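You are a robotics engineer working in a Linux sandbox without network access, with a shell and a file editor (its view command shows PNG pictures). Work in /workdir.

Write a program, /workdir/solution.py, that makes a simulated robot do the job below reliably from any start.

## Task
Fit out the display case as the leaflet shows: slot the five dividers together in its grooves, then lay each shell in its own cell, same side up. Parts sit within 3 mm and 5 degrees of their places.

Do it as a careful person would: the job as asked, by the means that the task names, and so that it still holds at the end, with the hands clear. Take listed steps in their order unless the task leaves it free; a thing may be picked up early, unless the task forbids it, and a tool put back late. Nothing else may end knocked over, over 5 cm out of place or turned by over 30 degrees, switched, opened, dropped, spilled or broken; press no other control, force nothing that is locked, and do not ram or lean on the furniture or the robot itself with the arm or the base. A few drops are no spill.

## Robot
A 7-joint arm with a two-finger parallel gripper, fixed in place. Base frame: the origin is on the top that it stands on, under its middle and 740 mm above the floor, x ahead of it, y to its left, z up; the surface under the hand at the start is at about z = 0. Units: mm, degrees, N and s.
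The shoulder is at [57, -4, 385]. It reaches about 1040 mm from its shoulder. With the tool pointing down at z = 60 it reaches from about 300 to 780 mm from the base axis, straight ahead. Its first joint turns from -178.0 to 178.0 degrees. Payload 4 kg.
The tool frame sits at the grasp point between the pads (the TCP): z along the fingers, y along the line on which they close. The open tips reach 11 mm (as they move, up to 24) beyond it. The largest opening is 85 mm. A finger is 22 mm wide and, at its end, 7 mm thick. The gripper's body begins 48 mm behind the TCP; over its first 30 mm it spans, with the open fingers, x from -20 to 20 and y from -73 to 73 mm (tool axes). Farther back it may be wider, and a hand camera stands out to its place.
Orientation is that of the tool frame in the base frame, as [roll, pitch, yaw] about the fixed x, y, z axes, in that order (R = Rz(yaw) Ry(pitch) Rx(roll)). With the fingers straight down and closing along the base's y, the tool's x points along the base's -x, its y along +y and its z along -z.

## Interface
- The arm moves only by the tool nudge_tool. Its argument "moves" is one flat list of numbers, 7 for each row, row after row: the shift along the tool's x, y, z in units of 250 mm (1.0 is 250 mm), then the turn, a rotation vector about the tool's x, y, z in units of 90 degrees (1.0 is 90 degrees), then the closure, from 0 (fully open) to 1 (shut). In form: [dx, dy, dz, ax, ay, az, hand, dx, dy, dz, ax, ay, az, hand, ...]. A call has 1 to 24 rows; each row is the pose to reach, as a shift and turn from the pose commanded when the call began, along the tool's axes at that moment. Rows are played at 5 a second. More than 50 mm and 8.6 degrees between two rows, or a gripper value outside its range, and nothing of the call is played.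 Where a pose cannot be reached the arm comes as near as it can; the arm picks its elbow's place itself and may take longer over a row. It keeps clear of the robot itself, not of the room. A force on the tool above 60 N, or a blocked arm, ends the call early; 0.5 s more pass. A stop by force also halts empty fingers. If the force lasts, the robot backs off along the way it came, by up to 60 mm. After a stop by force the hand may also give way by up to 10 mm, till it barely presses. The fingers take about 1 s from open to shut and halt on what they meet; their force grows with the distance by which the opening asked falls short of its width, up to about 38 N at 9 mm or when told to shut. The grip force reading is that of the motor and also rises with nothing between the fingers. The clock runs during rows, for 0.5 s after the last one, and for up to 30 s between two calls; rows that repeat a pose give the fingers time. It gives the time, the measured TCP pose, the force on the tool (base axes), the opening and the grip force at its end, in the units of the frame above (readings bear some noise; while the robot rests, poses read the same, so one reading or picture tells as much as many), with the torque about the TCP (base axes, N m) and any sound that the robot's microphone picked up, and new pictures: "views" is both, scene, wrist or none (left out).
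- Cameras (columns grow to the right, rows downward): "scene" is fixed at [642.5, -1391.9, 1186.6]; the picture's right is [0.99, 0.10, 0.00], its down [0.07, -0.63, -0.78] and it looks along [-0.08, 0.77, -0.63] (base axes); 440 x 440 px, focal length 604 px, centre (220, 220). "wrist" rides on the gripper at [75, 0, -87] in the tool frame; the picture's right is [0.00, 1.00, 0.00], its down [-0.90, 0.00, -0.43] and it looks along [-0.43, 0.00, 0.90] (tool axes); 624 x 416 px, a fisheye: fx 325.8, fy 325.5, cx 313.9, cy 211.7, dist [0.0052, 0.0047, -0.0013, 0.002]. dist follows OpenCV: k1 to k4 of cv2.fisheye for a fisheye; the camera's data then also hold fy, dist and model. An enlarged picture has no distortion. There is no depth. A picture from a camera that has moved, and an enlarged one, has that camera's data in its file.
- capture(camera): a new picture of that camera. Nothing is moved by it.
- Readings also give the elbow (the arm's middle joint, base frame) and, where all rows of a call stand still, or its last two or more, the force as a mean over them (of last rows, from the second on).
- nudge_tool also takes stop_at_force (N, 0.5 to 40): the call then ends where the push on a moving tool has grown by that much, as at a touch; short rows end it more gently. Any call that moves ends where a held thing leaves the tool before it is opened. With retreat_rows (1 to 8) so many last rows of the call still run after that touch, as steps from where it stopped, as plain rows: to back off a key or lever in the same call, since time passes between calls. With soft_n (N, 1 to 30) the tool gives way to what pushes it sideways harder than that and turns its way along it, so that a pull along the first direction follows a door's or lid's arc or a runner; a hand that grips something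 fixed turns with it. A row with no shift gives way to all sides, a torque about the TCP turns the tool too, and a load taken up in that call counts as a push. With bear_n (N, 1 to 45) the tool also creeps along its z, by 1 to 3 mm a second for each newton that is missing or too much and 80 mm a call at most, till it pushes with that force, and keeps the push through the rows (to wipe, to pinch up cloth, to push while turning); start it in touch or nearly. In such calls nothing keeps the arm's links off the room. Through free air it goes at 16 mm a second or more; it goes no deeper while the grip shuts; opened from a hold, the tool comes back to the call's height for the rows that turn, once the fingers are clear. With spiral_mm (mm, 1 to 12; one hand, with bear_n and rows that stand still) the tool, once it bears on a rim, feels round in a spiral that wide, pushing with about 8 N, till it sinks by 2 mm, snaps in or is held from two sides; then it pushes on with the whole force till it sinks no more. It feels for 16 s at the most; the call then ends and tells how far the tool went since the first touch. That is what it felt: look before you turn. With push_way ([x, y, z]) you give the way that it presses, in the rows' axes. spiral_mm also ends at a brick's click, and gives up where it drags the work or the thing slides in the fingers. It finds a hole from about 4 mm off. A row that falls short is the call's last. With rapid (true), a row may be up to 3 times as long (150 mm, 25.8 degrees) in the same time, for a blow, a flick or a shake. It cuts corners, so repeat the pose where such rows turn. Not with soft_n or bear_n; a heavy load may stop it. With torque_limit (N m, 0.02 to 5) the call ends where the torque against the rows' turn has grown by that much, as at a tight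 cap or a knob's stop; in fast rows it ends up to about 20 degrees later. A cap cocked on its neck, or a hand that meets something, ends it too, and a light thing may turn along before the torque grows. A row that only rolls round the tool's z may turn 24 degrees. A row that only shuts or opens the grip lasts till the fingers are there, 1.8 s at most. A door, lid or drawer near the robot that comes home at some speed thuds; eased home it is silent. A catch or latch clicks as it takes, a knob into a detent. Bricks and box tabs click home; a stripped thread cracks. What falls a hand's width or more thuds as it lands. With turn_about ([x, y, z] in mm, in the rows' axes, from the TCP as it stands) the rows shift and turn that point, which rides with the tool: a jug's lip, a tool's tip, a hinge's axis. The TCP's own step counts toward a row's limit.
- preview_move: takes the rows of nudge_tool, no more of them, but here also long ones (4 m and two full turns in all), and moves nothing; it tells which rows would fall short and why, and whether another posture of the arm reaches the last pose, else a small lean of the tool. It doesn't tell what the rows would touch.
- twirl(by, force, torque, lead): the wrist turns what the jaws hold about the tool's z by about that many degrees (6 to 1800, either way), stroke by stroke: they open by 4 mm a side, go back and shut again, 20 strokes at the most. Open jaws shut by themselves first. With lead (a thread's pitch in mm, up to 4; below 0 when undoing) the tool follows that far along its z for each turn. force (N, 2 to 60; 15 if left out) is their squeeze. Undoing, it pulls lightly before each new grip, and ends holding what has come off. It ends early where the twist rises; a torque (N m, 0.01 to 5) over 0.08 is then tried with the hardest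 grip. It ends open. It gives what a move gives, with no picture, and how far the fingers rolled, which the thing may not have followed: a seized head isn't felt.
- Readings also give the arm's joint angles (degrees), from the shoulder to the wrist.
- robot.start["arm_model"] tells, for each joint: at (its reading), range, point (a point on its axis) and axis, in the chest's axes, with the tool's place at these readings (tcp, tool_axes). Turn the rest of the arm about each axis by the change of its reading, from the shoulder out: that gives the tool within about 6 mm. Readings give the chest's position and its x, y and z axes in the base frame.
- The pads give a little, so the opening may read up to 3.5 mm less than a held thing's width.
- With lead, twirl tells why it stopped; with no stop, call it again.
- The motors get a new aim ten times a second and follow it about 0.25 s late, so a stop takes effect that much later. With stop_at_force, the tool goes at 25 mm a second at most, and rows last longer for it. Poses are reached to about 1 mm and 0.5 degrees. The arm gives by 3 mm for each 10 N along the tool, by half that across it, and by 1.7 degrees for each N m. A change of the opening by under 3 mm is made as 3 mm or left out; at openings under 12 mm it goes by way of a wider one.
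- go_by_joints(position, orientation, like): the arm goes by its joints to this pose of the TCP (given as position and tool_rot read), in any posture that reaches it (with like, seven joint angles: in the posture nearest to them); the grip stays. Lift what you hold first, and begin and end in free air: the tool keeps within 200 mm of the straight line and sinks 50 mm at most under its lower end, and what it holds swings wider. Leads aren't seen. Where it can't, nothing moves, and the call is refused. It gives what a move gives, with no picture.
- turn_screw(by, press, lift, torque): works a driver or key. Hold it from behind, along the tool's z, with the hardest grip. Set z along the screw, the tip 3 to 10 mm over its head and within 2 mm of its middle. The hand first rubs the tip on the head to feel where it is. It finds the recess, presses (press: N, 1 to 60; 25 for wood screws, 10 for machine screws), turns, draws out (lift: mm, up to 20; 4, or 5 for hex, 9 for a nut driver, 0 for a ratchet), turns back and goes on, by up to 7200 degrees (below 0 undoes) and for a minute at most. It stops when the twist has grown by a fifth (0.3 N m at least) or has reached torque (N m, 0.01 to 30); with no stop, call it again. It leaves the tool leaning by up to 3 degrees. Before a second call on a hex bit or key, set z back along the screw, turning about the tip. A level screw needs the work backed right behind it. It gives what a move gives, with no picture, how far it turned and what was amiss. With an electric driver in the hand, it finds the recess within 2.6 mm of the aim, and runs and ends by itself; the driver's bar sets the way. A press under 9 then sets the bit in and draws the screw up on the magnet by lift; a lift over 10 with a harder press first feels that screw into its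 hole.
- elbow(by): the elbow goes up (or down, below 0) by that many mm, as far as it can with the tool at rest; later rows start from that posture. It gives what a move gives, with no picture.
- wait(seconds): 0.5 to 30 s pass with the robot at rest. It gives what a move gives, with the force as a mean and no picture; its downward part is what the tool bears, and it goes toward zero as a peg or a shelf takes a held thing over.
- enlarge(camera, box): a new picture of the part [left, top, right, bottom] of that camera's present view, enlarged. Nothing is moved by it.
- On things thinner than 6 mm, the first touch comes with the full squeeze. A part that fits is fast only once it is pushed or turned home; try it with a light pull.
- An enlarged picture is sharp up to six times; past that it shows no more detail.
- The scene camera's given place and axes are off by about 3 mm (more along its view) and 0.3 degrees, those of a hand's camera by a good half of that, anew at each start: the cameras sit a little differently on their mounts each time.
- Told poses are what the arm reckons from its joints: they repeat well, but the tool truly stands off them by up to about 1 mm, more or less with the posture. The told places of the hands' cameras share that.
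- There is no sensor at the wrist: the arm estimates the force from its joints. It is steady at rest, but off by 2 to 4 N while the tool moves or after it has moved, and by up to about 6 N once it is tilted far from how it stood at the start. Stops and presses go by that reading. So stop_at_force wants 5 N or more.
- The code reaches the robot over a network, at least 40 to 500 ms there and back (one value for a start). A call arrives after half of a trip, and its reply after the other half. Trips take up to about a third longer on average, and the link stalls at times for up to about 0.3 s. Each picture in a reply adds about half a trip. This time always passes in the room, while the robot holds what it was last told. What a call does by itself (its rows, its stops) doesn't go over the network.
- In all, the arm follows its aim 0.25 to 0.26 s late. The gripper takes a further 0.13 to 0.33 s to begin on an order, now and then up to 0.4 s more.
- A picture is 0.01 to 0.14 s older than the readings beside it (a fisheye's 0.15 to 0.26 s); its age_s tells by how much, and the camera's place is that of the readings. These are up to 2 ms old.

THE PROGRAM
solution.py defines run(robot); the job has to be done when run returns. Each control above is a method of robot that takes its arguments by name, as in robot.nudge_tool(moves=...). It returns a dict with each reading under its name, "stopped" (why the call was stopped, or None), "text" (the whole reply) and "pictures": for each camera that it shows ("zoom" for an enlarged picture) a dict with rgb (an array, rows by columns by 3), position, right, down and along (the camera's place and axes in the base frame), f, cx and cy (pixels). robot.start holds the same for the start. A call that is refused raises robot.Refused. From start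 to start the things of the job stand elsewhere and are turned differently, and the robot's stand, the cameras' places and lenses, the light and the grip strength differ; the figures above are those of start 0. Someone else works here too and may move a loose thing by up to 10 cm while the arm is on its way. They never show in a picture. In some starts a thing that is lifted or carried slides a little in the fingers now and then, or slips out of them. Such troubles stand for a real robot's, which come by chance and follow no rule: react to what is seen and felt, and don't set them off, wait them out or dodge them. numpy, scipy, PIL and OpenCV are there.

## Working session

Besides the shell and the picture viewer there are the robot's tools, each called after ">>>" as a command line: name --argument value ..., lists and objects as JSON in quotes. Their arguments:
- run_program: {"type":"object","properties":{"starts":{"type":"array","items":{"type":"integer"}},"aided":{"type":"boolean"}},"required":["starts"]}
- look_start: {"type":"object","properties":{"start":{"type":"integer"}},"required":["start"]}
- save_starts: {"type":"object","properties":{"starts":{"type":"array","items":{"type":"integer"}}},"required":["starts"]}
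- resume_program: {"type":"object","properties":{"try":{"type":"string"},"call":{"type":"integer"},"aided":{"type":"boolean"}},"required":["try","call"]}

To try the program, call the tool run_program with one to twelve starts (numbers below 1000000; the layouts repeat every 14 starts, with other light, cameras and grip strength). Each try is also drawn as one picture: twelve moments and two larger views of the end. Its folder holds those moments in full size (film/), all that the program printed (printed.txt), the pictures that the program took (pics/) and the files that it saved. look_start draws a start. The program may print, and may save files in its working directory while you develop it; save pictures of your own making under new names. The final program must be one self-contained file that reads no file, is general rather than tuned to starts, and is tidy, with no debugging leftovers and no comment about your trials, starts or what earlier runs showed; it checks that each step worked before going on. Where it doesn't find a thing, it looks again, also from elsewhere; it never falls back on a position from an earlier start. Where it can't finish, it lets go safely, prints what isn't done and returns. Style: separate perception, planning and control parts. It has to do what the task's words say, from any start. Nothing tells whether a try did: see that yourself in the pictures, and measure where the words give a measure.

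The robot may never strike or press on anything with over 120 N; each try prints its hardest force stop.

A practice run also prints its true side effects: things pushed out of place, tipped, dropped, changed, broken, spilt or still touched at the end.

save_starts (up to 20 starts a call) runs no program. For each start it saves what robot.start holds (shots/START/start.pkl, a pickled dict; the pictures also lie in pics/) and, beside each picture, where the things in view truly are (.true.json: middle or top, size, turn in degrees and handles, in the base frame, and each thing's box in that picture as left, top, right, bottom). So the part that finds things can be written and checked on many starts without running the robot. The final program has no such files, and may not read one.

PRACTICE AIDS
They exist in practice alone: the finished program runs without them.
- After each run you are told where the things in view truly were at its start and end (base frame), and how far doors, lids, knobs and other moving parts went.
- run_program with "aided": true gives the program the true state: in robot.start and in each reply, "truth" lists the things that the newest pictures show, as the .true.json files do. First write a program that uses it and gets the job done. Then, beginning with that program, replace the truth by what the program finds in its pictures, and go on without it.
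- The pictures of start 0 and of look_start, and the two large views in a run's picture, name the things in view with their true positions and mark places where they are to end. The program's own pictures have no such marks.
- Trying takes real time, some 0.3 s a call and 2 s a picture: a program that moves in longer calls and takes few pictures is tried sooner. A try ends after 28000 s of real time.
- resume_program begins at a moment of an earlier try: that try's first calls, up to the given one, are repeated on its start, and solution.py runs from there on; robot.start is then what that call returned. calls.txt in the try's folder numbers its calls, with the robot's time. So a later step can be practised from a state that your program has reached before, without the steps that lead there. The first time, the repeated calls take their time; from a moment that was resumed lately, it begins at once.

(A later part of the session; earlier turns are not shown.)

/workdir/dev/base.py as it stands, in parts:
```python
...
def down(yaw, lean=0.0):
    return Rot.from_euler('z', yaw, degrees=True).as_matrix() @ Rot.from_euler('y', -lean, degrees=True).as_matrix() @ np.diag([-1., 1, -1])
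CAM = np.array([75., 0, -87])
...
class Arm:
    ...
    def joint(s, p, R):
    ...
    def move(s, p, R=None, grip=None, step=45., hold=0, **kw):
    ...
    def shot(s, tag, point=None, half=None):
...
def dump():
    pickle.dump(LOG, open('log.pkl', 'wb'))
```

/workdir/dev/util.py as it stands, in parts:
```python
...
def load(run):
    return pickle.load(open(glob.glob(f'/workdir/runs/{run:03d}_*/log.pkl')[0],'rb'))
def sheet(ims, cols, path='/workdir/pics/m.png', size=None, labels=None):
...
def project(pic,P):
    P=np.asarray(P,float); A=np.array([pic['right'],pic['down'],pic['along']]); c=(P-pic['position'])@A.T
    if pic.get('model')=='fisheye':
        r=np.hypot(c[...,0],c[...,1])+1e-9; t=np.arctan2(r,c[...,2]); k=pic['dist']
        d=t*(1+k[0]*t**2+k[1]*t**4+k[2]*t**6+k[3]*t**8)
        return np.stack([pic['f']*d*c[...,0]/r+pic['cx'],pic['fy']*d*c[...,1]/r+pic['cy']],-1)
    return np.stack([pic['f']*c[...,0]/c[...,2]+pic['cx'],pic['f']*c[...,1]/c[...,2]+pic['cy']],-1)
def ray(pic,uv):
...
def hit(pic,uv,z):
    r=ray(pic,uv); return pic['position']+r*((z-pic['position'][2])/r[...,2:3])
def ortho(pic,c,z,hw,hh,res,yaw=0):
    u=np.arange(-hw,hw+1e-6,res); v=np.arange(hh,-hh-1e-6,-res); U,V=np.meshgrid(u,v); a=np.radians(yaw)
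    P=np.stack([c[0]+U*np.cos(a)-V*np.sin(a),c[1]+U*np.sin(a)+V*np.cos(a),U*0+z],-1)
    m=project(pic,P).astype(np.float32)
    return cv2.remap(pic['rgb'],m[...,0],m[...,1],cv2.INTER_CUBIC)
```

View /workdir/pics/m.png

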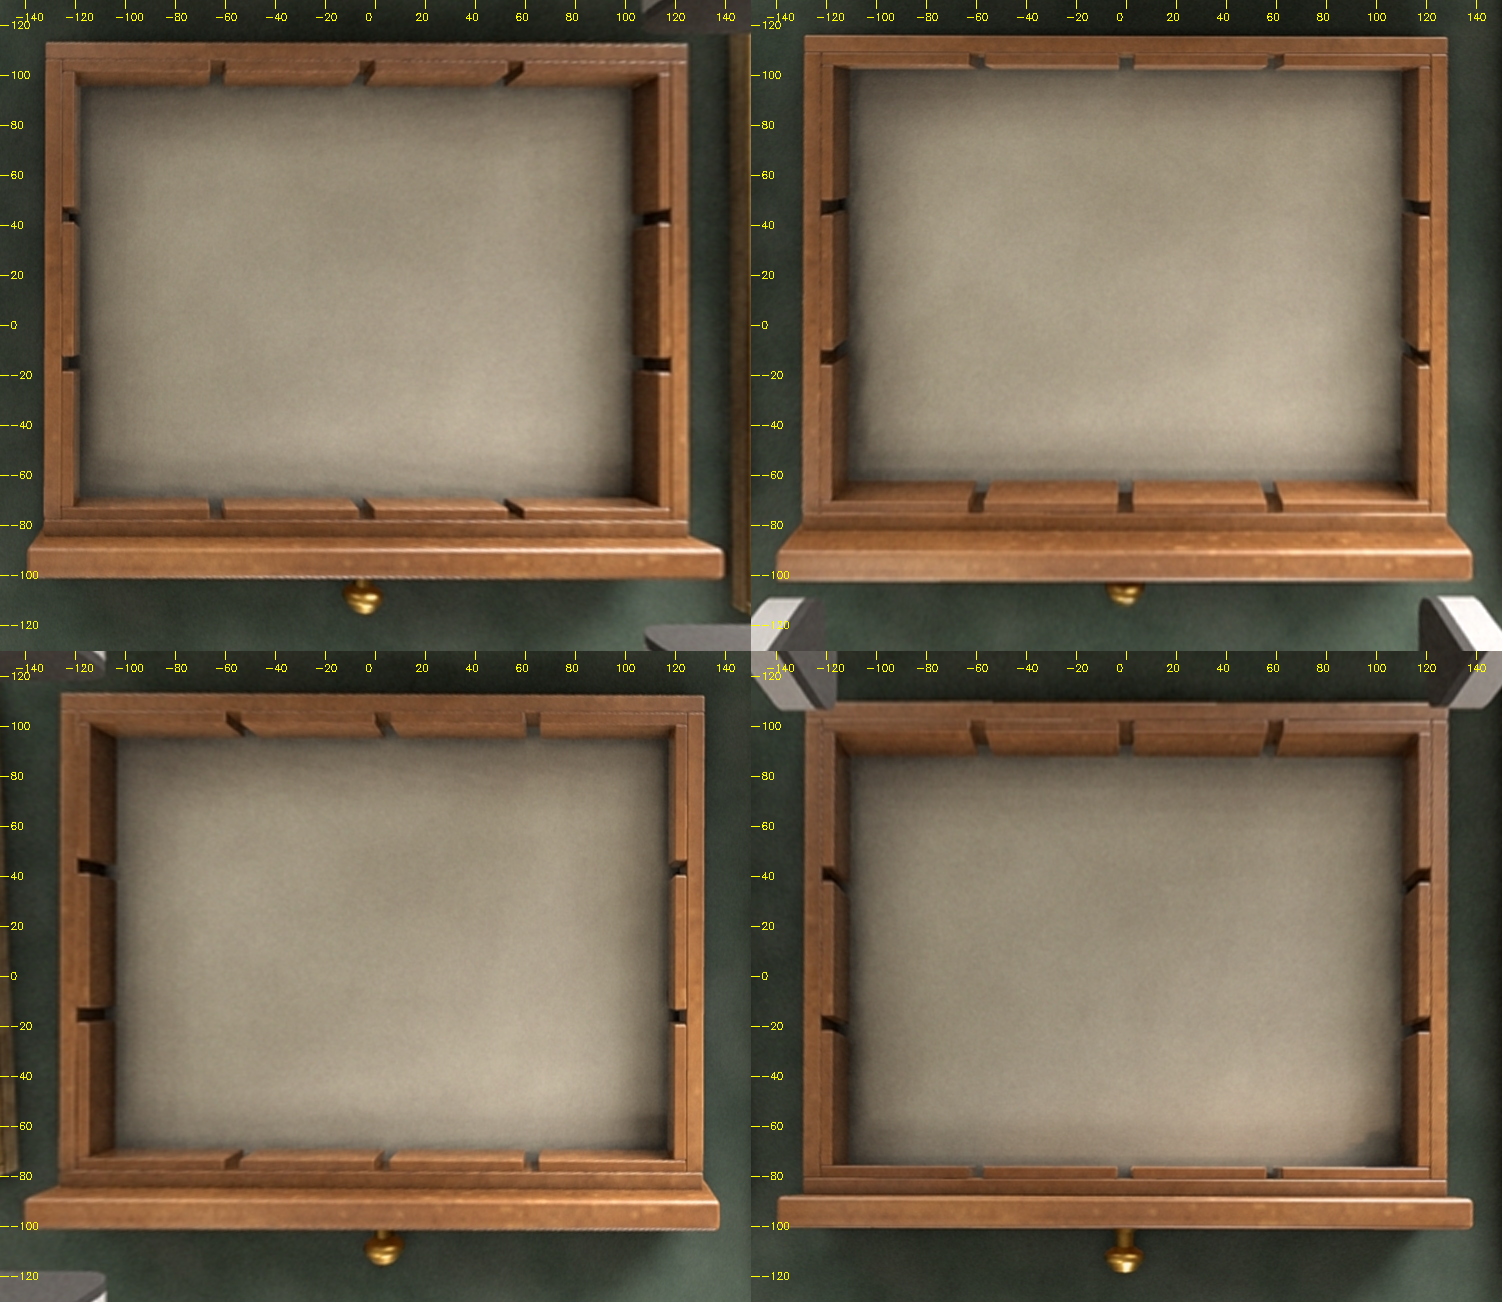

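```bash
cd /workdir; cat > /tmp/a.py <<'E'
import sys; sys.path.insert(0,'dev')
from util import *
from scipy.optimize import least_squares
from scipy.spatial.transform import Rotation as Rot
from scipy.ndimage import map_coordinates
L=[l for l in load(6) if l['tag'].startswith(('casez','groove'))]
names=dict(x=386,y=297.5,yaw=0,a=130.6,b=100.4,h=25,ia=119.5,ib=89,fz=5,pa=135.5,pb=110.4,ph=40,tx=0,ty=0,tz=0,rx=0,ry=0,rz=0)
K=list(names); x0=np.array([names[k] for k in K],float)
def cam(l,q):
    p=dict(l['pic']); R=l['R']; dR=R@Rot.from_rotvec([q['rx'],q['ry'],q['rz']],degrees=True).as_matrix()@R.T
    p['position']=p['position']+R@[q['tx'],q['ty'],q['tz']]
    for k in ('right','down','along'): p[k]=dR@p[k]
    return p
def edges(q):
    t=np.linspace(-1,1,60); E=[]
    def add(name,P,n): E.append((name,P,np.array(n,float)))
    o=np.ones_like(t)
    for s in (-1,1):
        add('side',np.c_[s*q['a']*o,t*85,q['h']*o],[s,0,0])
        add('fside',np.c_[s*q['ia']*o,t*80,q['fz']*o],[-s,0,0])
        add('flong',np.c_[t*110,s*q['ib']*o,q['fz']*o],[0,-s,0])
        add('pend',np.c_[s*q['pa']*o,-q['pb']+5+t*3,q['ph']*o][::6],[s,0,0])
    add('back',np.c_[t*120,q['b']*o,q['h']*o],[0,1,0])
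    add('front',np.c_[t*125,-q['pb']*o,q['ph']*o],[0,-1,0])
    return E
def world(q,P):
    return P@Rot.from_euler('z',q['yaw'],degrees=True).as_matrix().T+[q['x'],q['y'],0]
x=x0.copy()
for rad in (3,2,1,1):
    q=dict(zip(K,x)); obs=[]
    for li,l in enumerate(L):
        p=cam(l,q); im=p['rgb'].astype(np.float32); F=cv2.GaussianBlur(im[...,0]-im[...,1],(0,0),1.0)
        for ei,(nm,P,n) in enumerate(edges(q)):
            s=np.linspace(-rad,rad,61); W=world(q,P[:,None]+s[None,:,None]*n); uv=project(p,W)
            ok=(uv.min((1,2))>3)&(uv.max((1,2))<620)&(((W[:,30]-p['position'])@p['along'])>0)
            v=map_coordinates(F,[uv[...,1],uv[...,0]],order=1); g=-np.gradient(v,axis=1); k=g.argmax(1)
            ok&=(k>1)&(k<59)&(v[:,0]-v[:,-1]>8)
            if nm[0]=='f' and nm!='front': ok&=(im[np.clip(uv[:,-1,1],0,623).astype(int),np.clip(uv[:,-1,0],0,623).astype(int),1]>60)
            else: ok&=v[:,-1]<5
            if ok.any(): obs.append((li,ei,ok,uv[np.arange(len(k)),k][ok]))
    def res(x,show=False):
        q=dict(zip(K,x)); E=edges(q); out=[]; C=[cam(l,q) for l in L]
        for li,ei,ok,uv in obs:
            nm,P,n=E[ei]; W=world(q,P[ok]); H=hit(C[li],uv,W[0,2]); r=(H-W)@(world(q,n)-world(q,0*n)); out.append(r)
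            if show and len(r)>5: print(L[li]['tag'],nm,n[:2],len(r),np.round(np.median(r),2),np.round(r.std(),2))
        return np.concatenate(out+[(x-x0)*0.01])
    x=least_squares(res,x,loss='soft_l1',f_scale=0.2).x
    print({k:round(float(v),2) for k,v in zip(K,x)})
res(x,True)
pickle.dump(dict(zip(K,x)),open('/tmp/q.pkl','wb'))
q=dict(zip(K,x))
# ortho of the groove zooms at wall height
ims=[];lab=[]
G={0:[-122,30.5],1:[122,30.5],2:[0,91],3:[0,-91]}
for l in L:
    if l['tag'].startswith('groove'):
        g=G[int(l['tag'][-1])]; c=world(q,np.array([g[0],g[1],0.]))
        im=ortho(cam(l,q),c,q['h'],12,12,0.05,q['yaw']); im=np.clip(im*1.5,0,255).astype(np.uint8)
        for k in range(0,481,20):
            w=10 if k%100!=40 else 20
            cv2.line(im,(k,0),(k,w),(255,255,0)); cv2.line(im,(0,k),(w,k),(255,255,0))
        cv2.drawMarker(im,(240,240),(0,255,255))
        ims.append(im); lab.append(l['tag'])
sheet(ims,3,labels=lab)
E
python3 /tmp/a.py
```

```text
{'x': 387.83, 'y': 298.15, 'yaw': -9.26, 'a': 131.66, 'b': 101.09, 'h': 59.83, 'ia': 119.64, 'ib': 89.04, 'fz': 43.19, 'pa': 135.18, 'pb': 112.43, 'ph': 73.94, 'tx': -1.93, 'ty': 10.6, 'tz': -35.72, 'rx': -0.23, 'ry': -0.12, 'rz': 9.12}
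{'x': 386.69, 'y': 298.25, 'yaw': -4.65, 'a': 131.54, 'b': 100.89, 'h': 53.37, 'ia': 119.62, 'ib': 89.02, 'fz': 36.6, 'pa': 135.29, 'pb': 112.72, 'ph': 66.8, 'tx': -1.43, 'ty': 4.28, 'tz': -29.05, 'rx': -0.31, 'ry': -0.08, 'rz': 4.5}
{'x': 385.73, 'y': 298.31, 'yaw': -0.9, 'a': 131.58, 'b': 100.8, 'h': 54.78, 'ia': 119.44, 'ib': 88.99, 'fz': 38.01, 'pa': 135.3, 'pb': 112.85, 'ph': 67.95, 'tx': -1.47, 'ty': -0.65, 'tz': -30.47, 'rx': -0.31, 'ry': -0.02, 'rz': 0.76}
{'x': 385.1, 'y': 298.29, 'yaw': 1.65, 'a': 131.43, 'b': 100.69, 'h': 54.95, 'ia': 119.3, 'ib': 88.9, 'fz': 38.21, 'pa': 135.17, 'pb': 112.76, 'ph': 68.03, 'tx': -1.66, 'ty': -3.97, 'tz': -30.43, 'rx': -0.31, 'ry': -0.0, 'rz': -1.78}
casez0 side [-1.  0.] 60 0.15 0.16
casez0 flong [0. 1.] 52 -0.24 0.34
casez0 pend [-1.  0.] 10 0.09 0.18
casez0 flong [ 0. -1.] 46 -0.11 0.33
casez0 front [ 0. -1.] 29 -0.01 0.33
groove0_1 side [1. 0.] 25 0.14 0.07
groove0_1 fside [-1.  0.] 24 -0.14 0.13
groove0_2 flong [ 0. -1.] 21 -0.07 0.05
groove0_2 back [0. 1.] 19 0.29 0.05
groove0_3 flong [0. 1.] 20 0.35 0.04
groove0_3 front [ 0. -1.] 14 -0.28 0.04
casez-90 side [-1.  0.] 49 -0.09 0.19
casez-90 flong [0. 1.] 48 -0.02 0.34
casez-90 side [1. 0.] 6 0.02 0.22
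casez-90 flong [ 0. -1.] 54 -0.04 0.24
casez-90 back [0. 1.] 60 -0.08 0.29
groove-90_0 side [-1.  0.] 29 0.0 0.03
groove-90_0 fside [1. 0.] 31 -0.06 0.08
groove-90_1 side [1. 0.] 29 -0.18 0.06
groove-90_1 fside [-1.  0.] 31 0.16 0.08
groove-90_3 flong [0. 1.] 16 -0.03 0.08
groove-90_3 front [ 0. -1.] 12 0.49 0.25
casez180 flong [0. 1.] 52 -0.09 0.36
casez180 side [1. 0.] 60 0.09 0.25
casez180 flong [ 0. -1.] 43 -0.22 0.33
casez180 pend [1. 0.] 10 0.14 0.17
casez180 back [0. 1.] 6 0.02 0.34
casez180 front [ 0. -1.] 8 -0.18 0.16
groove180_0 side [-1.  0.] 24 0.04 0.13
groove180_0 fside [1. 0.] 18 0.18 0.16
groove180_2 flong [ 0. -1.] 21 0.31 0.06
groove180_2 back [0. 1.] 19 -0.13 0.05
groove180_3 flong [0. 1.] 21 0.08 0.04
groove180_3 front [ 0. -1.] 13 -0.01 0.03
casez90 side [-1.  0.] 48 -0.19 0.43
casez90 flong [0. 1.] 54 0.08 0.34
casez90 side [1. 0.] 51 -0.08 0.33
casez90 flong [ 0. -1.] 30 0.13 0.32
casez90 pend [1. 0.] 6 -0.09 0.32
casez90 front [ 0. -1.] 53 0.1 0.21
```

View /workdir/pics/m.png

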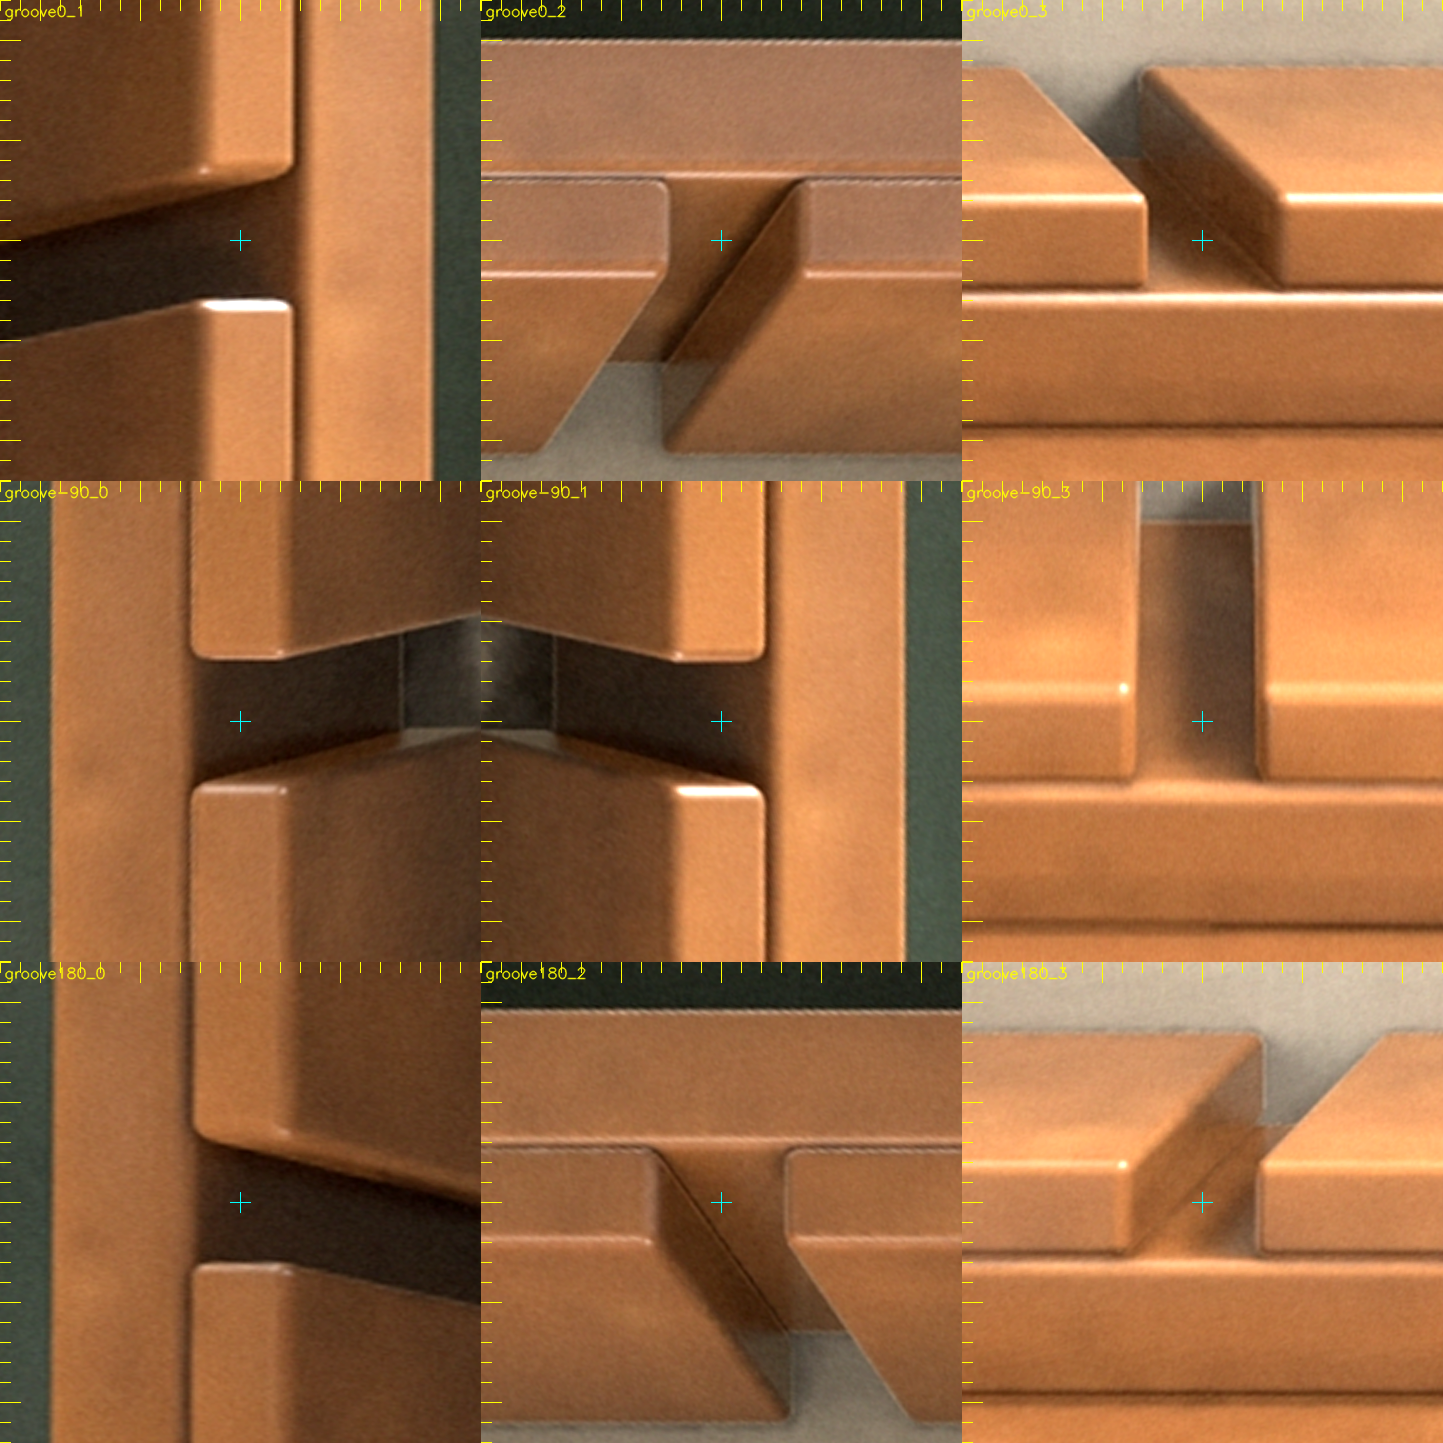

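```bash
cd /workdir; cat > /tmp/a.py <<'E'
import sys; sys.path.insert(0,'dev')
from util import *
L={l['tag']:l['pic'] for l in load(6)}
def tri(*obs):
    A=np.zeros((3,3)); b=np.zeros(3)
    for t,uv in obs:
        r=ray(L[t],uv); M=np.eye(3)-np.outer(r,r); A+=M; b+=M@L[t]['position']
    X=np.linalg.solve(A,b); return np.round(X,1),[np.round(project(L[t],X)-uv,1) for t,uv in obs]
print('plate top corner',tri(('rack',(1077-624,124)),('rack2',(560,795-624)),('rack3z',(991-624,1127-624))))
print('plate low corner',tri(('rack',(1062-624,120)),('rack2',(535,775-624)),('rack3z',(988-624,1083-624))))
print('plate low back', hit(L['rack3z'],(720-624,1083-624),66))
for t,uv in (('rackz',(1327-1248,75)),('rackz',(1770-1248,47)),('rackz',(1424-1248,512))): print(hit(L[t],uv,12))
print('rack corner',tri(('rackz',(1327-1248,75)),('rack3z',(1227-624,739-624))),tri(('rackz',(1424-1248,512)),('rack3z',(631-624,775-624))))
print('div end',tri(('rackz',(1551-1248,155)),('rack3z',(1070-624,962-624))))
ims=[ortho(L['rackz'],[78,303],30,150,115,0.4,3),ortho(L['rack'],[78,303],30,150,115,0.4,3),ortho(L['rack3z'],[78,303],30,150,115,0.4,3),ortho(L['rack3z2'],[140,345],30,30,23,0.08,3)]
sheet(ims,2)
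E
python3 /tmp/a.py
```

```text
plate top corner (array([121.6, 216.9,  99.1]), [array([-3.4,  3. ]), array([ 7.8, -0.7]), array([ 1. , -2.9])])
plate low corner (array([121.9, 212.7,  66.6]), [array([-0.6, -1.7]), array([-0.6, -1.3]), array([-2.2,  1.3])])
plate low back [-92.21330205 213.45871663  66.        ]
[207.9341806  416.19181845  12.        ]
[218.16255728 198.71852527  12.        ]
[-59.5604013  403.88259154  12.        ]
rack corner (array([209.1, 418.5,   7.2]), [array([-0.6, -0.5]), array([-0.9,  0.5])]) (array([-63.6, 405.8,   7.3]), [array([-0.1,  0.5]), array([1.1, 0. ])])
div end (array([172. , 305.6,  25. ]), [array([-0.1, -0.2]), array([-0.2,  0.1])])
```

View /workdir/pics/m.png

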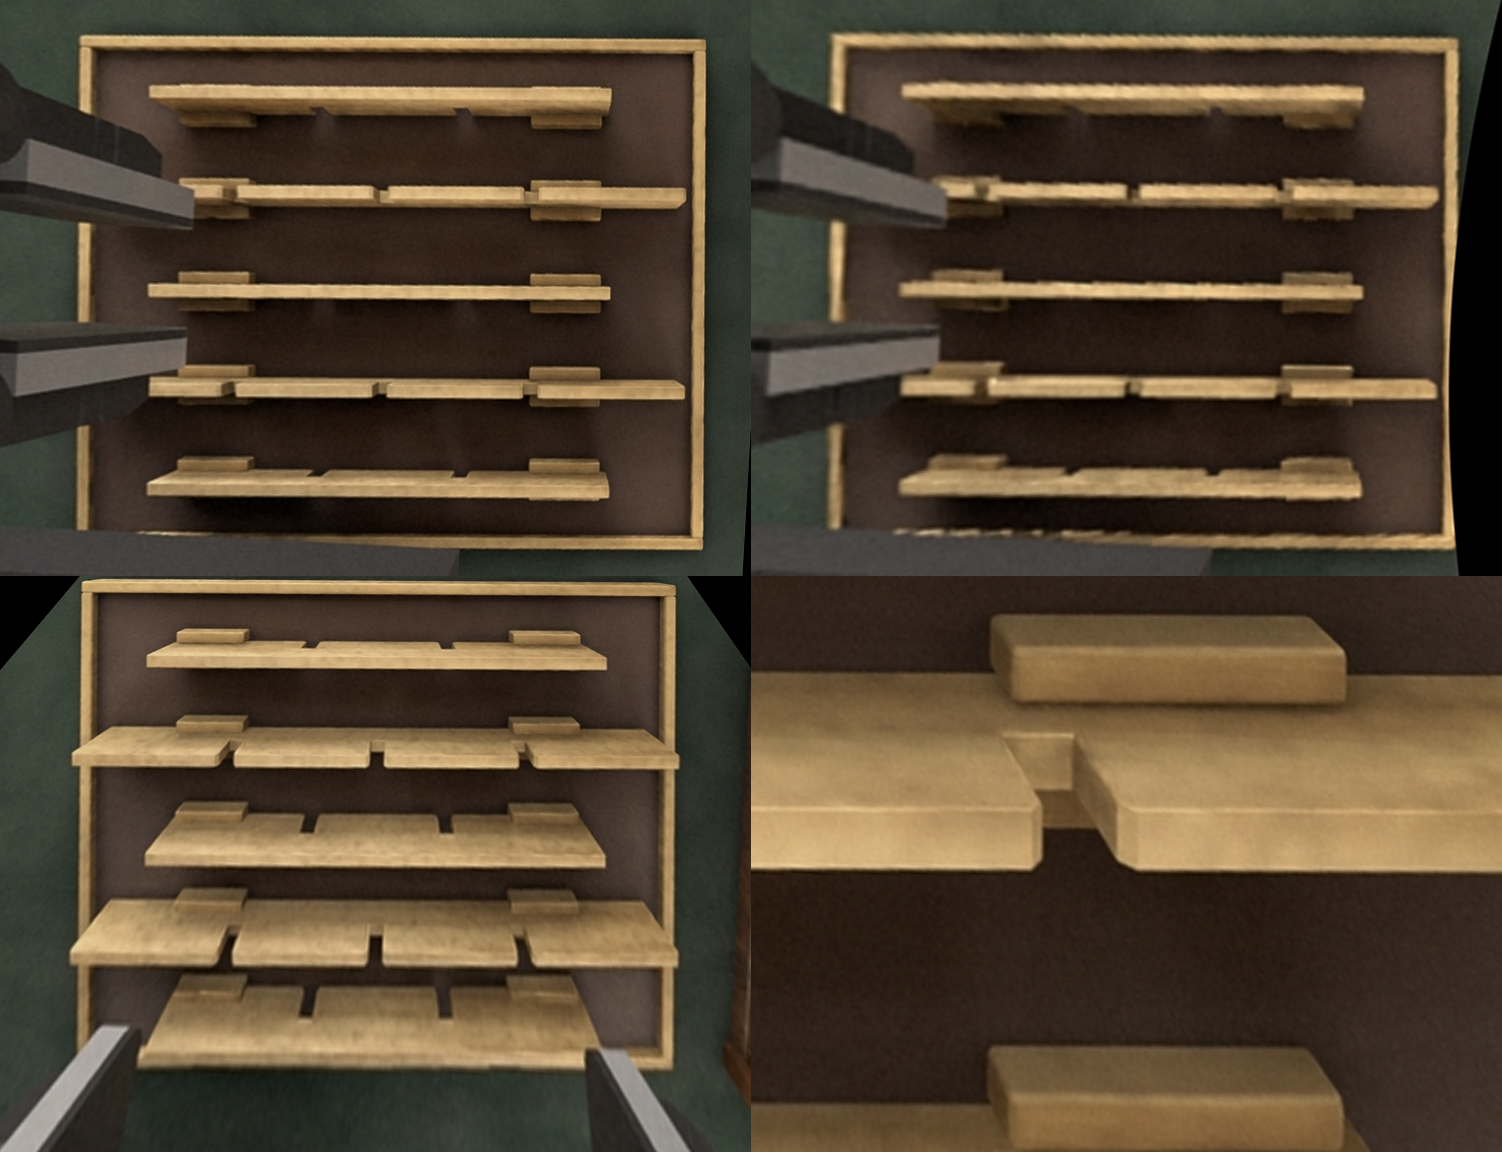

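```bash
cd /workdir; cat dev/base.py > solution.py; cat >> solution.py <<'E'

def run(robot):
    try: go(robot)
    finally: dump()
def campose(a, cam, R, hold=3):
    a.joint(np.array(cam) - R @ CAM, R); a.move(a.p, hold=hold)
def go(robot):
    a = Arm(robot)
    a.move([400, 284, 330])
    a.joint([500, 300, 250], down(180))
    names = [['snail', 'urchin', 'teal', 'mussel'], ['pink', 'clam', 'scallop', 'periwinkle'], ['cockle', 'turret', 'cowrie', 'whelk']]
    S = {names[i][j]: np.array([596 + 64 * i, 202 + 62 * j, 18.]) for i in range(3) for j in range(4)}
    for n, c in S.items():
        campose(a, c + [0, 0, 165], down(200))
        a.shot('top_' + n, c, 29)
    for h, lean, cam in ((180, 0, [790, 295, 200]), (270, 10, [640, 470, 200]), (300, 20, [560, 440, 170]), (330, 20, [500, 330, 170]), (60, 25, [560, 120, 170]), (100, 20, [680, 100, 170]), (140, 0, [780, 170, 170])):
        a.move([a.p[0], a.p[1], 200])
        campose(a, cam, down(h, lean))
        a.shot(f'side_{h}')
        for n, c in S.items():
            d = a.mR.T @ (c - a.mp) - CAM
            ang = np.degrees(np.arctan2(-d[0], d[2])) - 25.5
            if -30 < ang < 30: a.shot(f'side_{h}_{n}', c, 30)
    a.move([500, 300, 250], down(90))
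    a.move([535, 410, 170], down(90, 30), hold=4)
    a.shot('leaf2')
    a.shot('leafz2', [548, 490, 68], 68)
E
```

```text
(no output)
```

>>> run_program --starts '[7]'

```text
start 7: the program ran to its end; ended at 101 s after 153 calls; force stops 0; side effects: none; picture: runs/007_start7/film.png
truly, at the start (base frame, mm): display case middle [386.0, 284.0, 20.0], turned 0.0 degrees; long divider middle [80.0, 263.0, 19.0], turned 3.0 degrees; long divider middle [76.0, 343.0, 19.0], turned 3.0 degrees; short divider middle [82.0, 223.0, 19.0], turned 3.0 degrees; short divider middle [78.0, 303.0, 19.0], turned 3.0 degrees; short divider middle [74.0, 383.0, 19.0], turned 3.0 degrees; scallop shell middle [660.0, 325.0, 16.0], turned 74.0 degrees; cockle shell middle [724.0, 202.0, 19.0], turned 89.0 degrees; mussel shell middle [596.0, 388.0, 16.0], turned 98.0 degrees; clam shell middle [660.0, 264.0, 16.0], turned 113.0 degrees; whelk shell middle [724.0, 387.0, 18.0], turned 72.0 degrees; snail shell middle [596.0, 202.0, 19.0], turned 65.0 degrees; turret shell middle [724.0, 264.0, 16.0], turned 100.0 degrees; periwinkle shell middle [660.0, 388.0, 18.0], turned 85.0 degrees; urchin shell middle [596.0, 264.0, 18.0], turned 76.0 degrees; tiger cowrie shell middle [724.0, 326.0, 18.0], turned 111.0 degrees
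truly, at the end (base frame, mm): display case middle [386.0, 284.0, 20.0], turned 0.0 degrees; long divider middle [80.0, 263.0, 19.0], turned 3.0 degrees; long divider middle [76.0, 343.0, 19.0], turned 3.0 degrees; short divider middle [82.0, 223.0, 19.0], turned 3.0 degrees; short divider middle [78.0, 303.0, 19.0], turned 3.0 degrees; short divider middle [74.0, 383.0, 19.0], turned 3.0 degrees; scallop shell middle [660.0, 325.0, 16.0], turned 74.0 degrees; cockle shell middle [724.0, 202.0, 19.0], turned 89.0 degrees; mussel shell middle [596.0, 388.0, 16.0], turned 98.0 degrees; clam shell middle [660.0, 264.0, 16.0], turned 113.0 degrees; whelk shell middle [724.0, 387.0, 18.0], turned 72.0 degrees; snail shell middle [596.0, 202.0, 19.0], turned 65.0 degrees; turret shell middle [724.0, 264.0, 16.0], turned 100.0 degrees; periwinkle shell middle [660.0, 388.0, 18.0], turned 85.0 degrees; urchin shell middle [596.0, 264.0, 18.0], turned 76.0 degrees; tiger cowrie shell middle [724.0, 326.0, 18.0], turned 111.0 degrees
18.4, 89.3, 57.8] 85.2 [-0.9, 0.8, -0.4] 54.0
move [640. 381. 200.] err [-0.9  0.5 -0.2] [ 0.1  -0.2   0.13] [38.7, 76.7, 26.9, 9.1, -17.8, 100.6, 56.6] 85.2 [0.4, -0.2, -0.2] 57.2
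move [610.1 353.2 113.9] err [-0.4 -0.1 -1. ] [-0.18  0.11 -0.07] [51.6, 68.7, 27.5, 50.7, -6.2, 67.0, 82.6] 85.2 [-0.4, -0.3, 0.7] 59.5
move [610.1 353.2 113.9] err [-0.5  0.  -0.8] [-0.13  0.03 -0.03] [51.6, 68.7, 27.5, 50.7, -6.2, 67.0, 82.6] 85.2 [-0.5, -0.3, 0.6] 60.9
move [610.1 353.2 200. ] err [-0.   0.  -0.6] [-0.13  0.03  0.07] [51.7, 62.7, 29.5, 47.6, -6.2, 75.8, 85.1] 85.2 [-0.2, 0.4, -1.4] 64.0
move [586.8 279.9 113.9] err [-0.6  0.3  0. ] [ 0.06 -0.27  0.07] [49.5, 54.2, 21.3, 85.7, 2.5, 34.0, 110.3] 85.2 [-0.3, 0.2, 0.6] 65.4
move [586.8 279.9 113.9] err [-0.7  0.3 -0.3] [ 0.03 -0.13 -0.17] [49.5, 54.3, 21.4, 85.4, 2.4, 34.3, 110.1] 85.2 [0.0, 0.1, 0.4] 66.8
move [586.8 279.9 200. ] err [-0.3  0.5 -0.2] [ 0.11 -0.18 -0.03] [50.3, 46.3, 23.1, 83.1, 2.3, 44.2, 113.2] 85.2 [0.5, 1.8, -0.8] 69.9
move [599.6 245.3 161.4] err [-0.7  0.2 -0.3] [-0.12  0.07  0.  ] [45.0, 57.2, 42.9, 72.9, -39.1, 64.7, 16.1] 85.2 [0.0, 1.0, -0.1] 74.6
move [612.4 210.7 122.8] err [-0.6 -0.3 -0.2] [-0.04  0.34  0.03] [39.1, 57.5, 47.4, 97.3, -83.9, 55.8, -69.7] 85.2 [-1.2, 1.0, 0.3] 78.8
move [612.4 210.7 122.8] err [-0.7 -0.4 -0.2] [-0.04  0.34  0.23] [39.1, 57.5, 47.4, 97.3, -83.9, 55.8, -69.6] 85.2 [-1.2, 1.0, 0.4] 80.2
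move [612.4 210.7 200. ] err [-0.7  0.7 -0.2] [ 0.09 -0.05  0.1 ] [42.3, 50.5, 53.3, 95.9, -75.6, 60.5, -77.8] 85.2 [-0.8, -0.7, -0.7] 83.2
move [662.6 198.7 113.9] err [-1.3 -0.2 -0.7] [-0.23  0.15 -0.03] [27.9, 67.6, 45.7, 64.7, -64.9, 75.4, -56.3] 85.2 [0.1, -0.1, 0.4] 85.1
move [662.6 198.7 113.9] err [-1.4 -0.  -0.3] [-0.21  0.06 -0.17] [28.0, 67.5, 45.7, 64.8, -64.9, 75.4, -56.3] 85.2 [0.1, -0.1, 0.4] 86.5
move [662.6 198.7 200. ] err [-1.   0.2 -0.5] [-0.21  0.06 -0.17] [28.5, 61.0, 48.5, 62.1, -61.0, 82.5, -61.2] 85.2 [-0.5, 1.1, -0.2] 89.7
move [722.5 218.2  83. ] err [ 0.1 -0.   0.1] [ 0.06  0.08 -0.2 ] [30.5, 77.5, 48.5, 38.5, -48.9, 76.5, -42.1] 85.2 [-0.7, 1.4, 0.5] 92.3
move [722.5 218.2  83. ] err [-0.1 -0.  -0.1] [ 0.06  0.08 -0.2 ] [30.6, 77.6, 48.4, 38.5, -48.9, 76.5, -42.1] 85.2 [-0.8, 1.3, 0.5] 93.7
move [500 300 250] err [-0.4 -0.1 -0.1] [ 0.  -0.1  0.2] [67.8, 51.9, 66.5, 83.5, -48.1, 75.9, -87.7] 85.2 [0.8, 0.7, 0.5] 98.2
move [535 410 170] err [-1.2  0.5 -0.3] [-0.1 -0.   0.2] [54.4, 56.9, 48.0, 87.5, -80.4, 65.7, -66.6] 85.2 [0.2, 0.4, 0.0] 101.1
```

```bash
cd /workdir; grep -A12 STOP runs/007*/printed.txt | cut -c1-200 | head -40; python3 -c "
import sys; sys.path.insert(0,'dev')
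from util import *
L=load(7); print(len(L))
G=[l for l in L if 'top_' in l['tag']]
names = [['snail', 'urchin', 'teal', 'mussel'], ['pink', 'clam', 'scallop', 'periwinkle'], ['cockle', 'turret', 'cowrie', 'whelk']]
S = {names[i][j]: np.array([596 + 64 * i, 202 + 62 * j, 18.]) for i in range(3) for j in range(4)}
sheet([ortho(l['pic'],S[l['tag'][4:]],16,25,25,0.125) for l in G],4,labels=[l['tag'] for l in G])
G=[l for l in L if l['tag'] in ('leafz2',)]
sheet([l['pic']['rgb'] for l in G],1,path='pics/m2.png')
"
```

```text
102
```

View /workdir/pics/m.png

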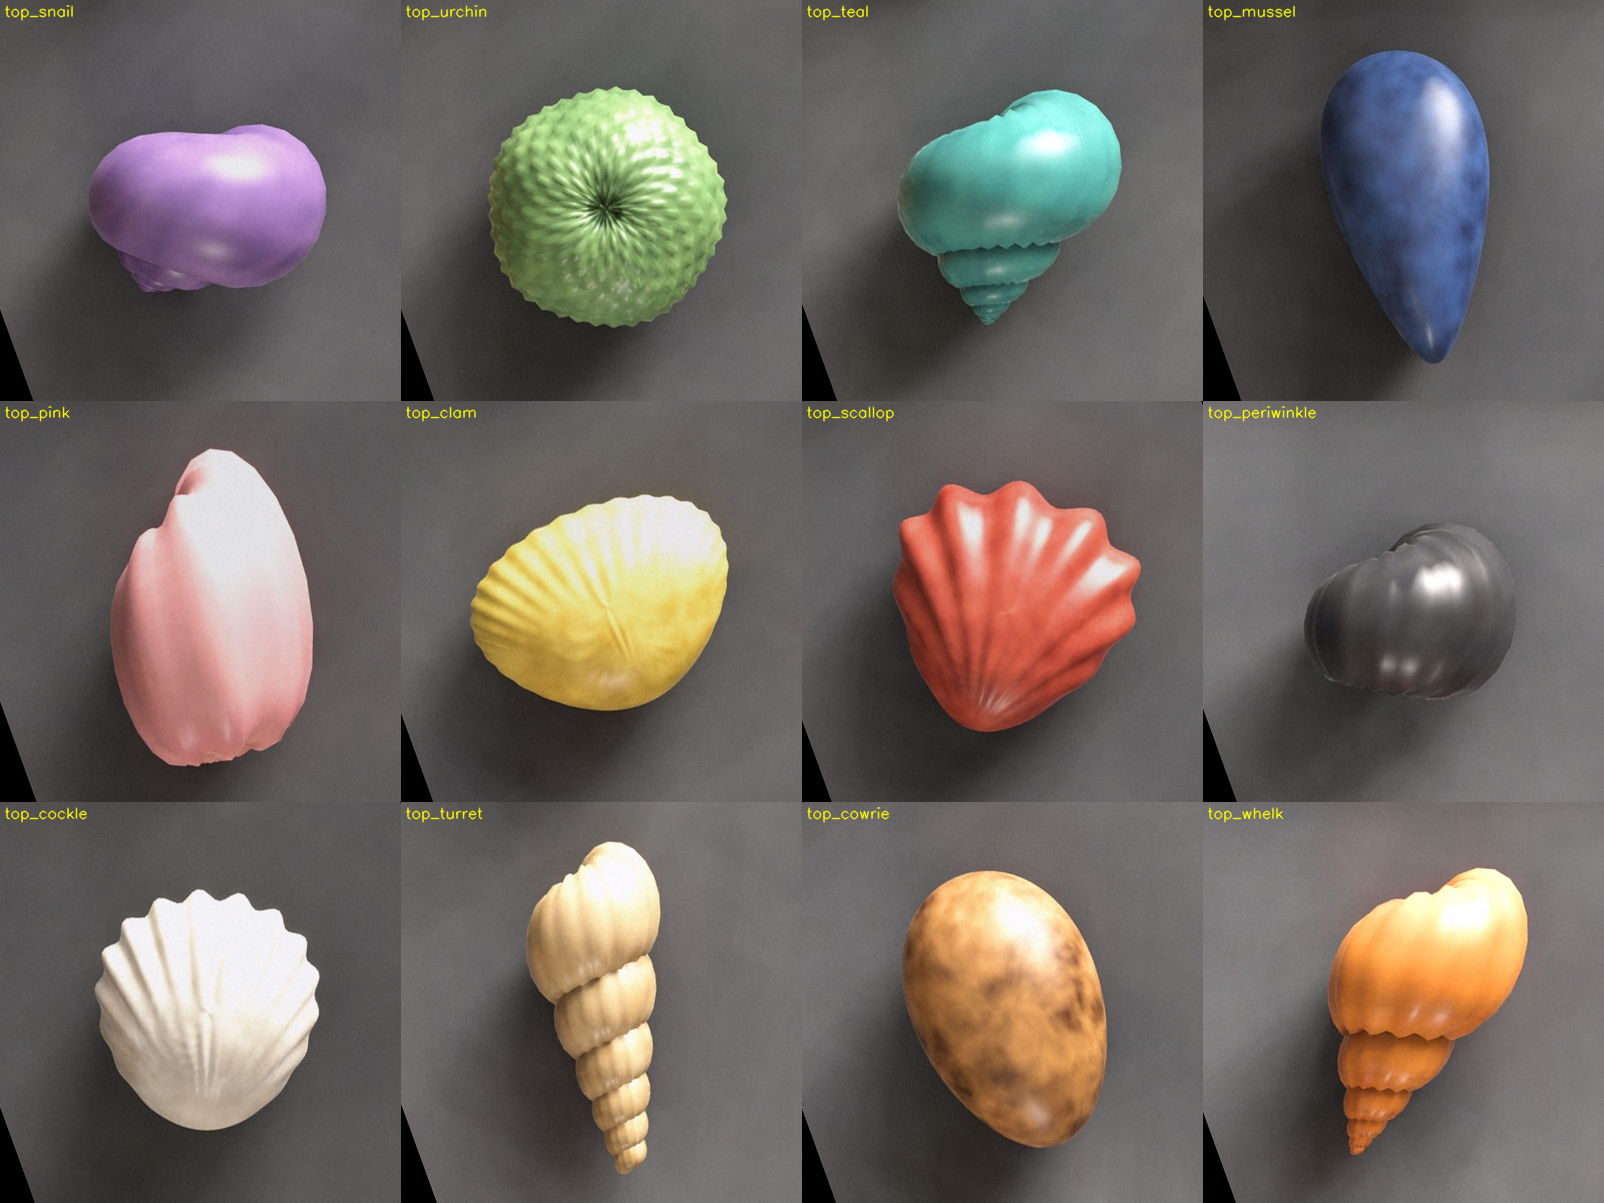

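View /workdir/pics/m2.png

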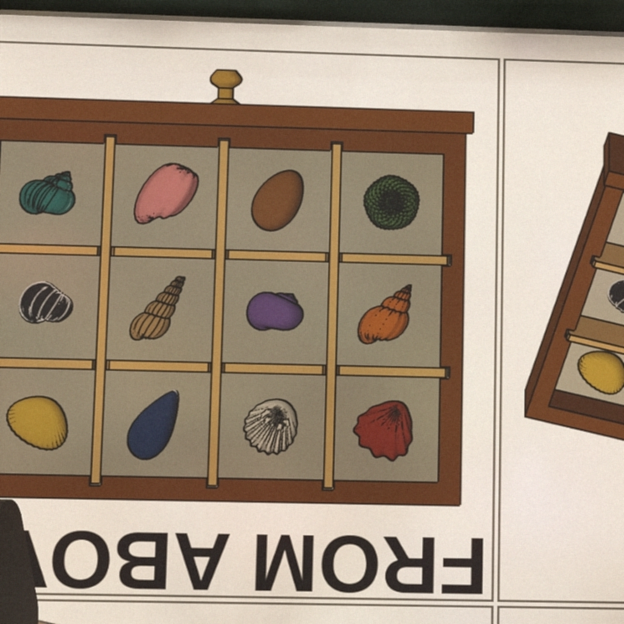

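```bash
cd /workdir; cat > dev/outl.py <<'E'
import sys; sys.path.insert(0,'/workdir/dev')
from util import *
from scipy.ndimage import map_coordinates, gaussian_filter1d
names = [['snail', 'urchin', 'teal', 'mussel'], ['pink', 'clam', 'scallop', 'periwinkle'], ['cockle', 'turret', 'cowrie', 'whelk']]
S = {names[i][j]: np.array([596 + 64 * i, 202 + 62 * j, 18.]) for i in range(3) for j in range(4)}
YAW=dict(scallop=74,cockle=89,mussel=98,clam=113,whelk=72,snail=65,turret=100,periwinkle=85,urchin=76,cowrie=111,teal=90,pink=90)
def trace(im,res,rmin=4,rmax=24,n=180,outer=0.0):
    """closed contour about the picture's middle by dynamic programming"""
    c=(im.shape[0]-1)/2; r=np.arange(rmin,rmax,0.1); a=np.arange(n)*2*np.pi/n
    X=c+np.outer(np.cos(a),r)/res; Y=c-np.outer(np.sin(a),r)/res
    f=np.log(cv2.GaussianBlur(im.astype(np.float32),(0,0),1.2)+10)
    P=np.stack([map_coordinates(f[...,k],[Y,X],order=1,mode='nearest') for k in range(3)],-1)
    return P,r,a
def dp(score,pen=0.002,jump=25):
    n,m=score.shape; s=np.vstack([score]*3); D=np.abs(np.arange(m)[:,None]-np.arange(m)); Cst=np.where(D<=jump,pen*D,1e3)
    acc=s[0].copy(); B=[]
    for i in range(1,3*n):
        t=acc[None,:]-Cst; B.append(t.argmax(1)); acc=t.max(1)+s[i]
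    k=acc.argmax(); path=[k]
    for b in B[::-1]: k=b[k]; path.append(k)
    return np.array(path[::-1])[n:2*n]
E
cat > /tmp/a.py <<'E'
import sys; sys.path.insert(0,'dev')
from outl import *
L={l['tag']:l for l in load(7)}
src=np.float32([(105,252),(220,256),(334,259),(100,365),(216,369),(331,372),(111,136),(224,140),(337,143),(96,485),(213,488),(329,489)])
dst=np.float32([(61,-30.5),(0,-30.5),(-61,-30.5),(61,30.5),(0,30.5),(-61,30.5),(61,-93),(0,-93),(-61,-93),(61,93),(0,93),(-61,93)])
H,_=cv2.findHomography(dst,src); print(cv2.perspectiveTransform(dst[None],H)[0]-src)
def rect(c,hw,hh,res):
    U,V=np.meshgrid(np.arange(-hw,hw+1e-6,res)+c[0],np.arange(hh,-hh-1e-6,-res)+c[1])
    m=cv2.perspectiveTransform(np.dstack([U,V]).astype(np.float32),H)
    return cv2.remap(L['leafz2']['pic']['rgb'],m[...,0],m[...,1],cv2.INTER_CUBIC)
plan=[['scallop','cockle','mussel','clam'],['whelk','snail','turret','periwinkle'],['urchin','cowrie','pink','teal']]
ims=[];ims2=[];OUT={}
for i in range(3):
  for j in range(4):
    n=plan[i][j]
    im=ortho(L['top_'+n]['pic'],S[n],16,25,25,0.125)
    P,r,a=trace(im,0.125)
    if n=='periwinkle':
        g=np.abs(np.gradient(P.mean(-1),axis=1)); g=np.minimum(g,0.03); g[:,r<8]=0; g[:,r>15.5]=0; k=dp(g,0.002,6)
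    else:
        bg=np.median(P[:,-10:],(0,1)); d=P-bg; ch=np.linalg.norm(d-d.mean(-1,keepdims=True),axis=-1)
        f=np.clip(np.maximum(ch/0.2,(d.mean(-1)-0.2)/0.4),0,1)-0.5
        k=dp(np.cumsum(f,1)*0.1,0.001,40)
    R=r[k]; pts=np.c_[R*np.cos(a),R*np.sin(a)]; OUT[n]=pts
    v=im.copy(); cv2.polylines(v,[np.int32((pts*[1,-1]/0.125+200)*8)],True,(255,0,0),1,cv2.LINE_AA,3); ims.append(v)
    lf=rect([-91.5+61*j,61-61*i],25,25,0.125)
    P2,r,a=trace(lf,0.125); bg=np.median(P2[:,-10:],(0,1)); f=np.clip(np.linalg.norm(P2-bg,axis=-1)/0.6,0,1)-0.5; f=np.where(f<0,f,0.5)
    k=dp(np.cumsum(np.where(f<0,f*0.15,f),1)*0.1,0.001,40); R2=r[k]; p2=np.c_[R2*np.cos(a),R2*np.sin(a)]
    def cen(p):
        m=cv2.moments(p.astype(np.float32)); return np.array([m['m10'],m['m01']])/m['m00'],m['m00']
    def prof(p):
        q=p-cen(p)[0]; t=np.arctan2(q[:,1],q[:,0]); return np.interp(np.radians(np.arange(0,360,0.5)),t,np.hypot(*q.T),period=2*np.pi)
    A,B=prof(pts),prof(p2); e=np.array([np.std(np.roll(A,s)-B) for s in range(720)]); s=e.argmin()
    ang=(s/2+180)%360-180; t=np.radians(ang); Rm=np.array([[np.cos(t),-np.sin(t)],[np.sin(t),np.cos(t)]])
    q=(pts-cen(pts)[0])@Rm.T+cen(p2)[0]
    second=min(e[k] for k in range(720) if min(abs(k-s),720-abs(k-s))>40)
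    print(n,'turn',ang,'goal yaw',YAW[n]+ang,'rms',e.min().round(2),second.round(2),'grow',(B.mean()-A.mean()).round(2),'centroid',cen(p2)[0].round(1),'bbox mid',((p2.max(0)+p2.min(0))/2).round(1), 'real centroid', cen(pts)[0].round(1))
    cv2.polylines(lf,[np.int32((q*[1,-1]/0.125+200)*8)],True,(255,255,0),1,cv2.LINE_AA,3); cv2.drawMarker(lf,(200,200),(0,255,255)); ims2.append(lf)
sheet(ims,4,size=300,path='pics/m2.png'); sheet(ims2,4,size=300)
pickle.dump(OUT,open('dev/out7.pkl','wb'))
E
python3 /tmp/a.py; python3 -c "
import cv2,numpy as np
cv2.imwrite('/workdir/pics/m.png',np.vstack([cv2.imread('/workdir/pics/m2.png'),cv2.imread('/workdir/pics/m.png')]))"
```

```text
[[ 0.31044006 -0.3556671 ]
 [ 0.20802307 -0.9904022 ]
 [ 0.18197632 -0.65219116]
 [ 0.69599915  0.9906311 ]
 [ 0.47018433 -0.0838623 ]
 [ 0.3067627  -0.18206787]
 [-1.032341    0.23783875]
 [-0.01925659  0.03996277]
 [ 0.08416748  0.8117523 ]
 [-0.10421753 -0.05932617]
 [-0.4179077  -0.5986328 ]
 [-0.6838074   0.84198   ]]
scallop turn -14.5 goal yaw 59.5 rms 0.27 0.73 grow 0.48 centroid [ 1.  -0.5] bbox mid [ 2.5 -0.1] real centroid [1.  0.2]
cockle turn -29.0 goal yaw 60.0 rms 0.11 0.49 grow 0.56 centroid [ 0.7 -1. ] bbox mid [ 1.2 -0.8] real centroid [ 0.9 -0.7]
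mussel turn -38.5 goal yaw 59.5 rms 0.16 1.91 grow 0.67 centroid [1.6 0.9] bbox mid [ 2.2 -0.2] real centroid [0.9 1.4]
clam turn -39.0 goal yaw 74.0 rms 1.7 2.31 grow 1.52 centroid [ 3.7 -0.1] bbox mid [4.5 0.1] real centroid [ 0.5 -0. ]
whelk turn -12.0 goal yaw 60.0 rms 0.29 2.72 grow 0.42 centroid [1.9 0.9] bbox mid [ 3.  -1.4] real centroid [2.  1.7]
snail turn -3.5 goal yaw 61.5 rms 0.18 0.71 grow 0.59 centroid [ 0.9 -1.1] bbox mid [ 0.6 -1.2] real centroid [ 1.2 -0.8]
turret turn -40.5 goal yaw 59.5 rms 0.25 3.46 grow 0.58 centroid [1.7 1.4] bbox mid [ 2.1 -1.3] real centroid [0.2 1.8]
periwinkle turn -174.5 goal yaw -89.5 rms 0.87 1.1 grow 1.12 centroid [ 0.2 -1.7] bbox mid [-0.5 -2.5] real centroid [ 1.4 -2.1]
urchin turn -16.0 goal yaw 60.0 rms 0.12 0.14 grow 0.34 centroid [ 0.5 -0.9] bbox mid [ 0.5 -1.1] real centroid [ 0.5 -0.9]
cowrie turn -51.0 goal yaw 60.0 rms 0.09 0.63 grow 0.39 centroid [ 0.7 -0.1] bbox mid [ 1.1 -0.3] real centroid [ 0.7 -0.4]
pink turn -42.5 goal yaw 47.5 rms 0.25 1.61 grow 0.27 centroid [-0.1 -2.3] bbox mid [-0.5 -2. ] real centroid [ 1.7 -2.1]
teal turn -26.5 goal yaw 63.5 rms 0.21 1.82 grow 0.54 centroid [0.9 0.8] bbox mid [ 1.5 -0.6] real centroid [1.1 0.9]
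```

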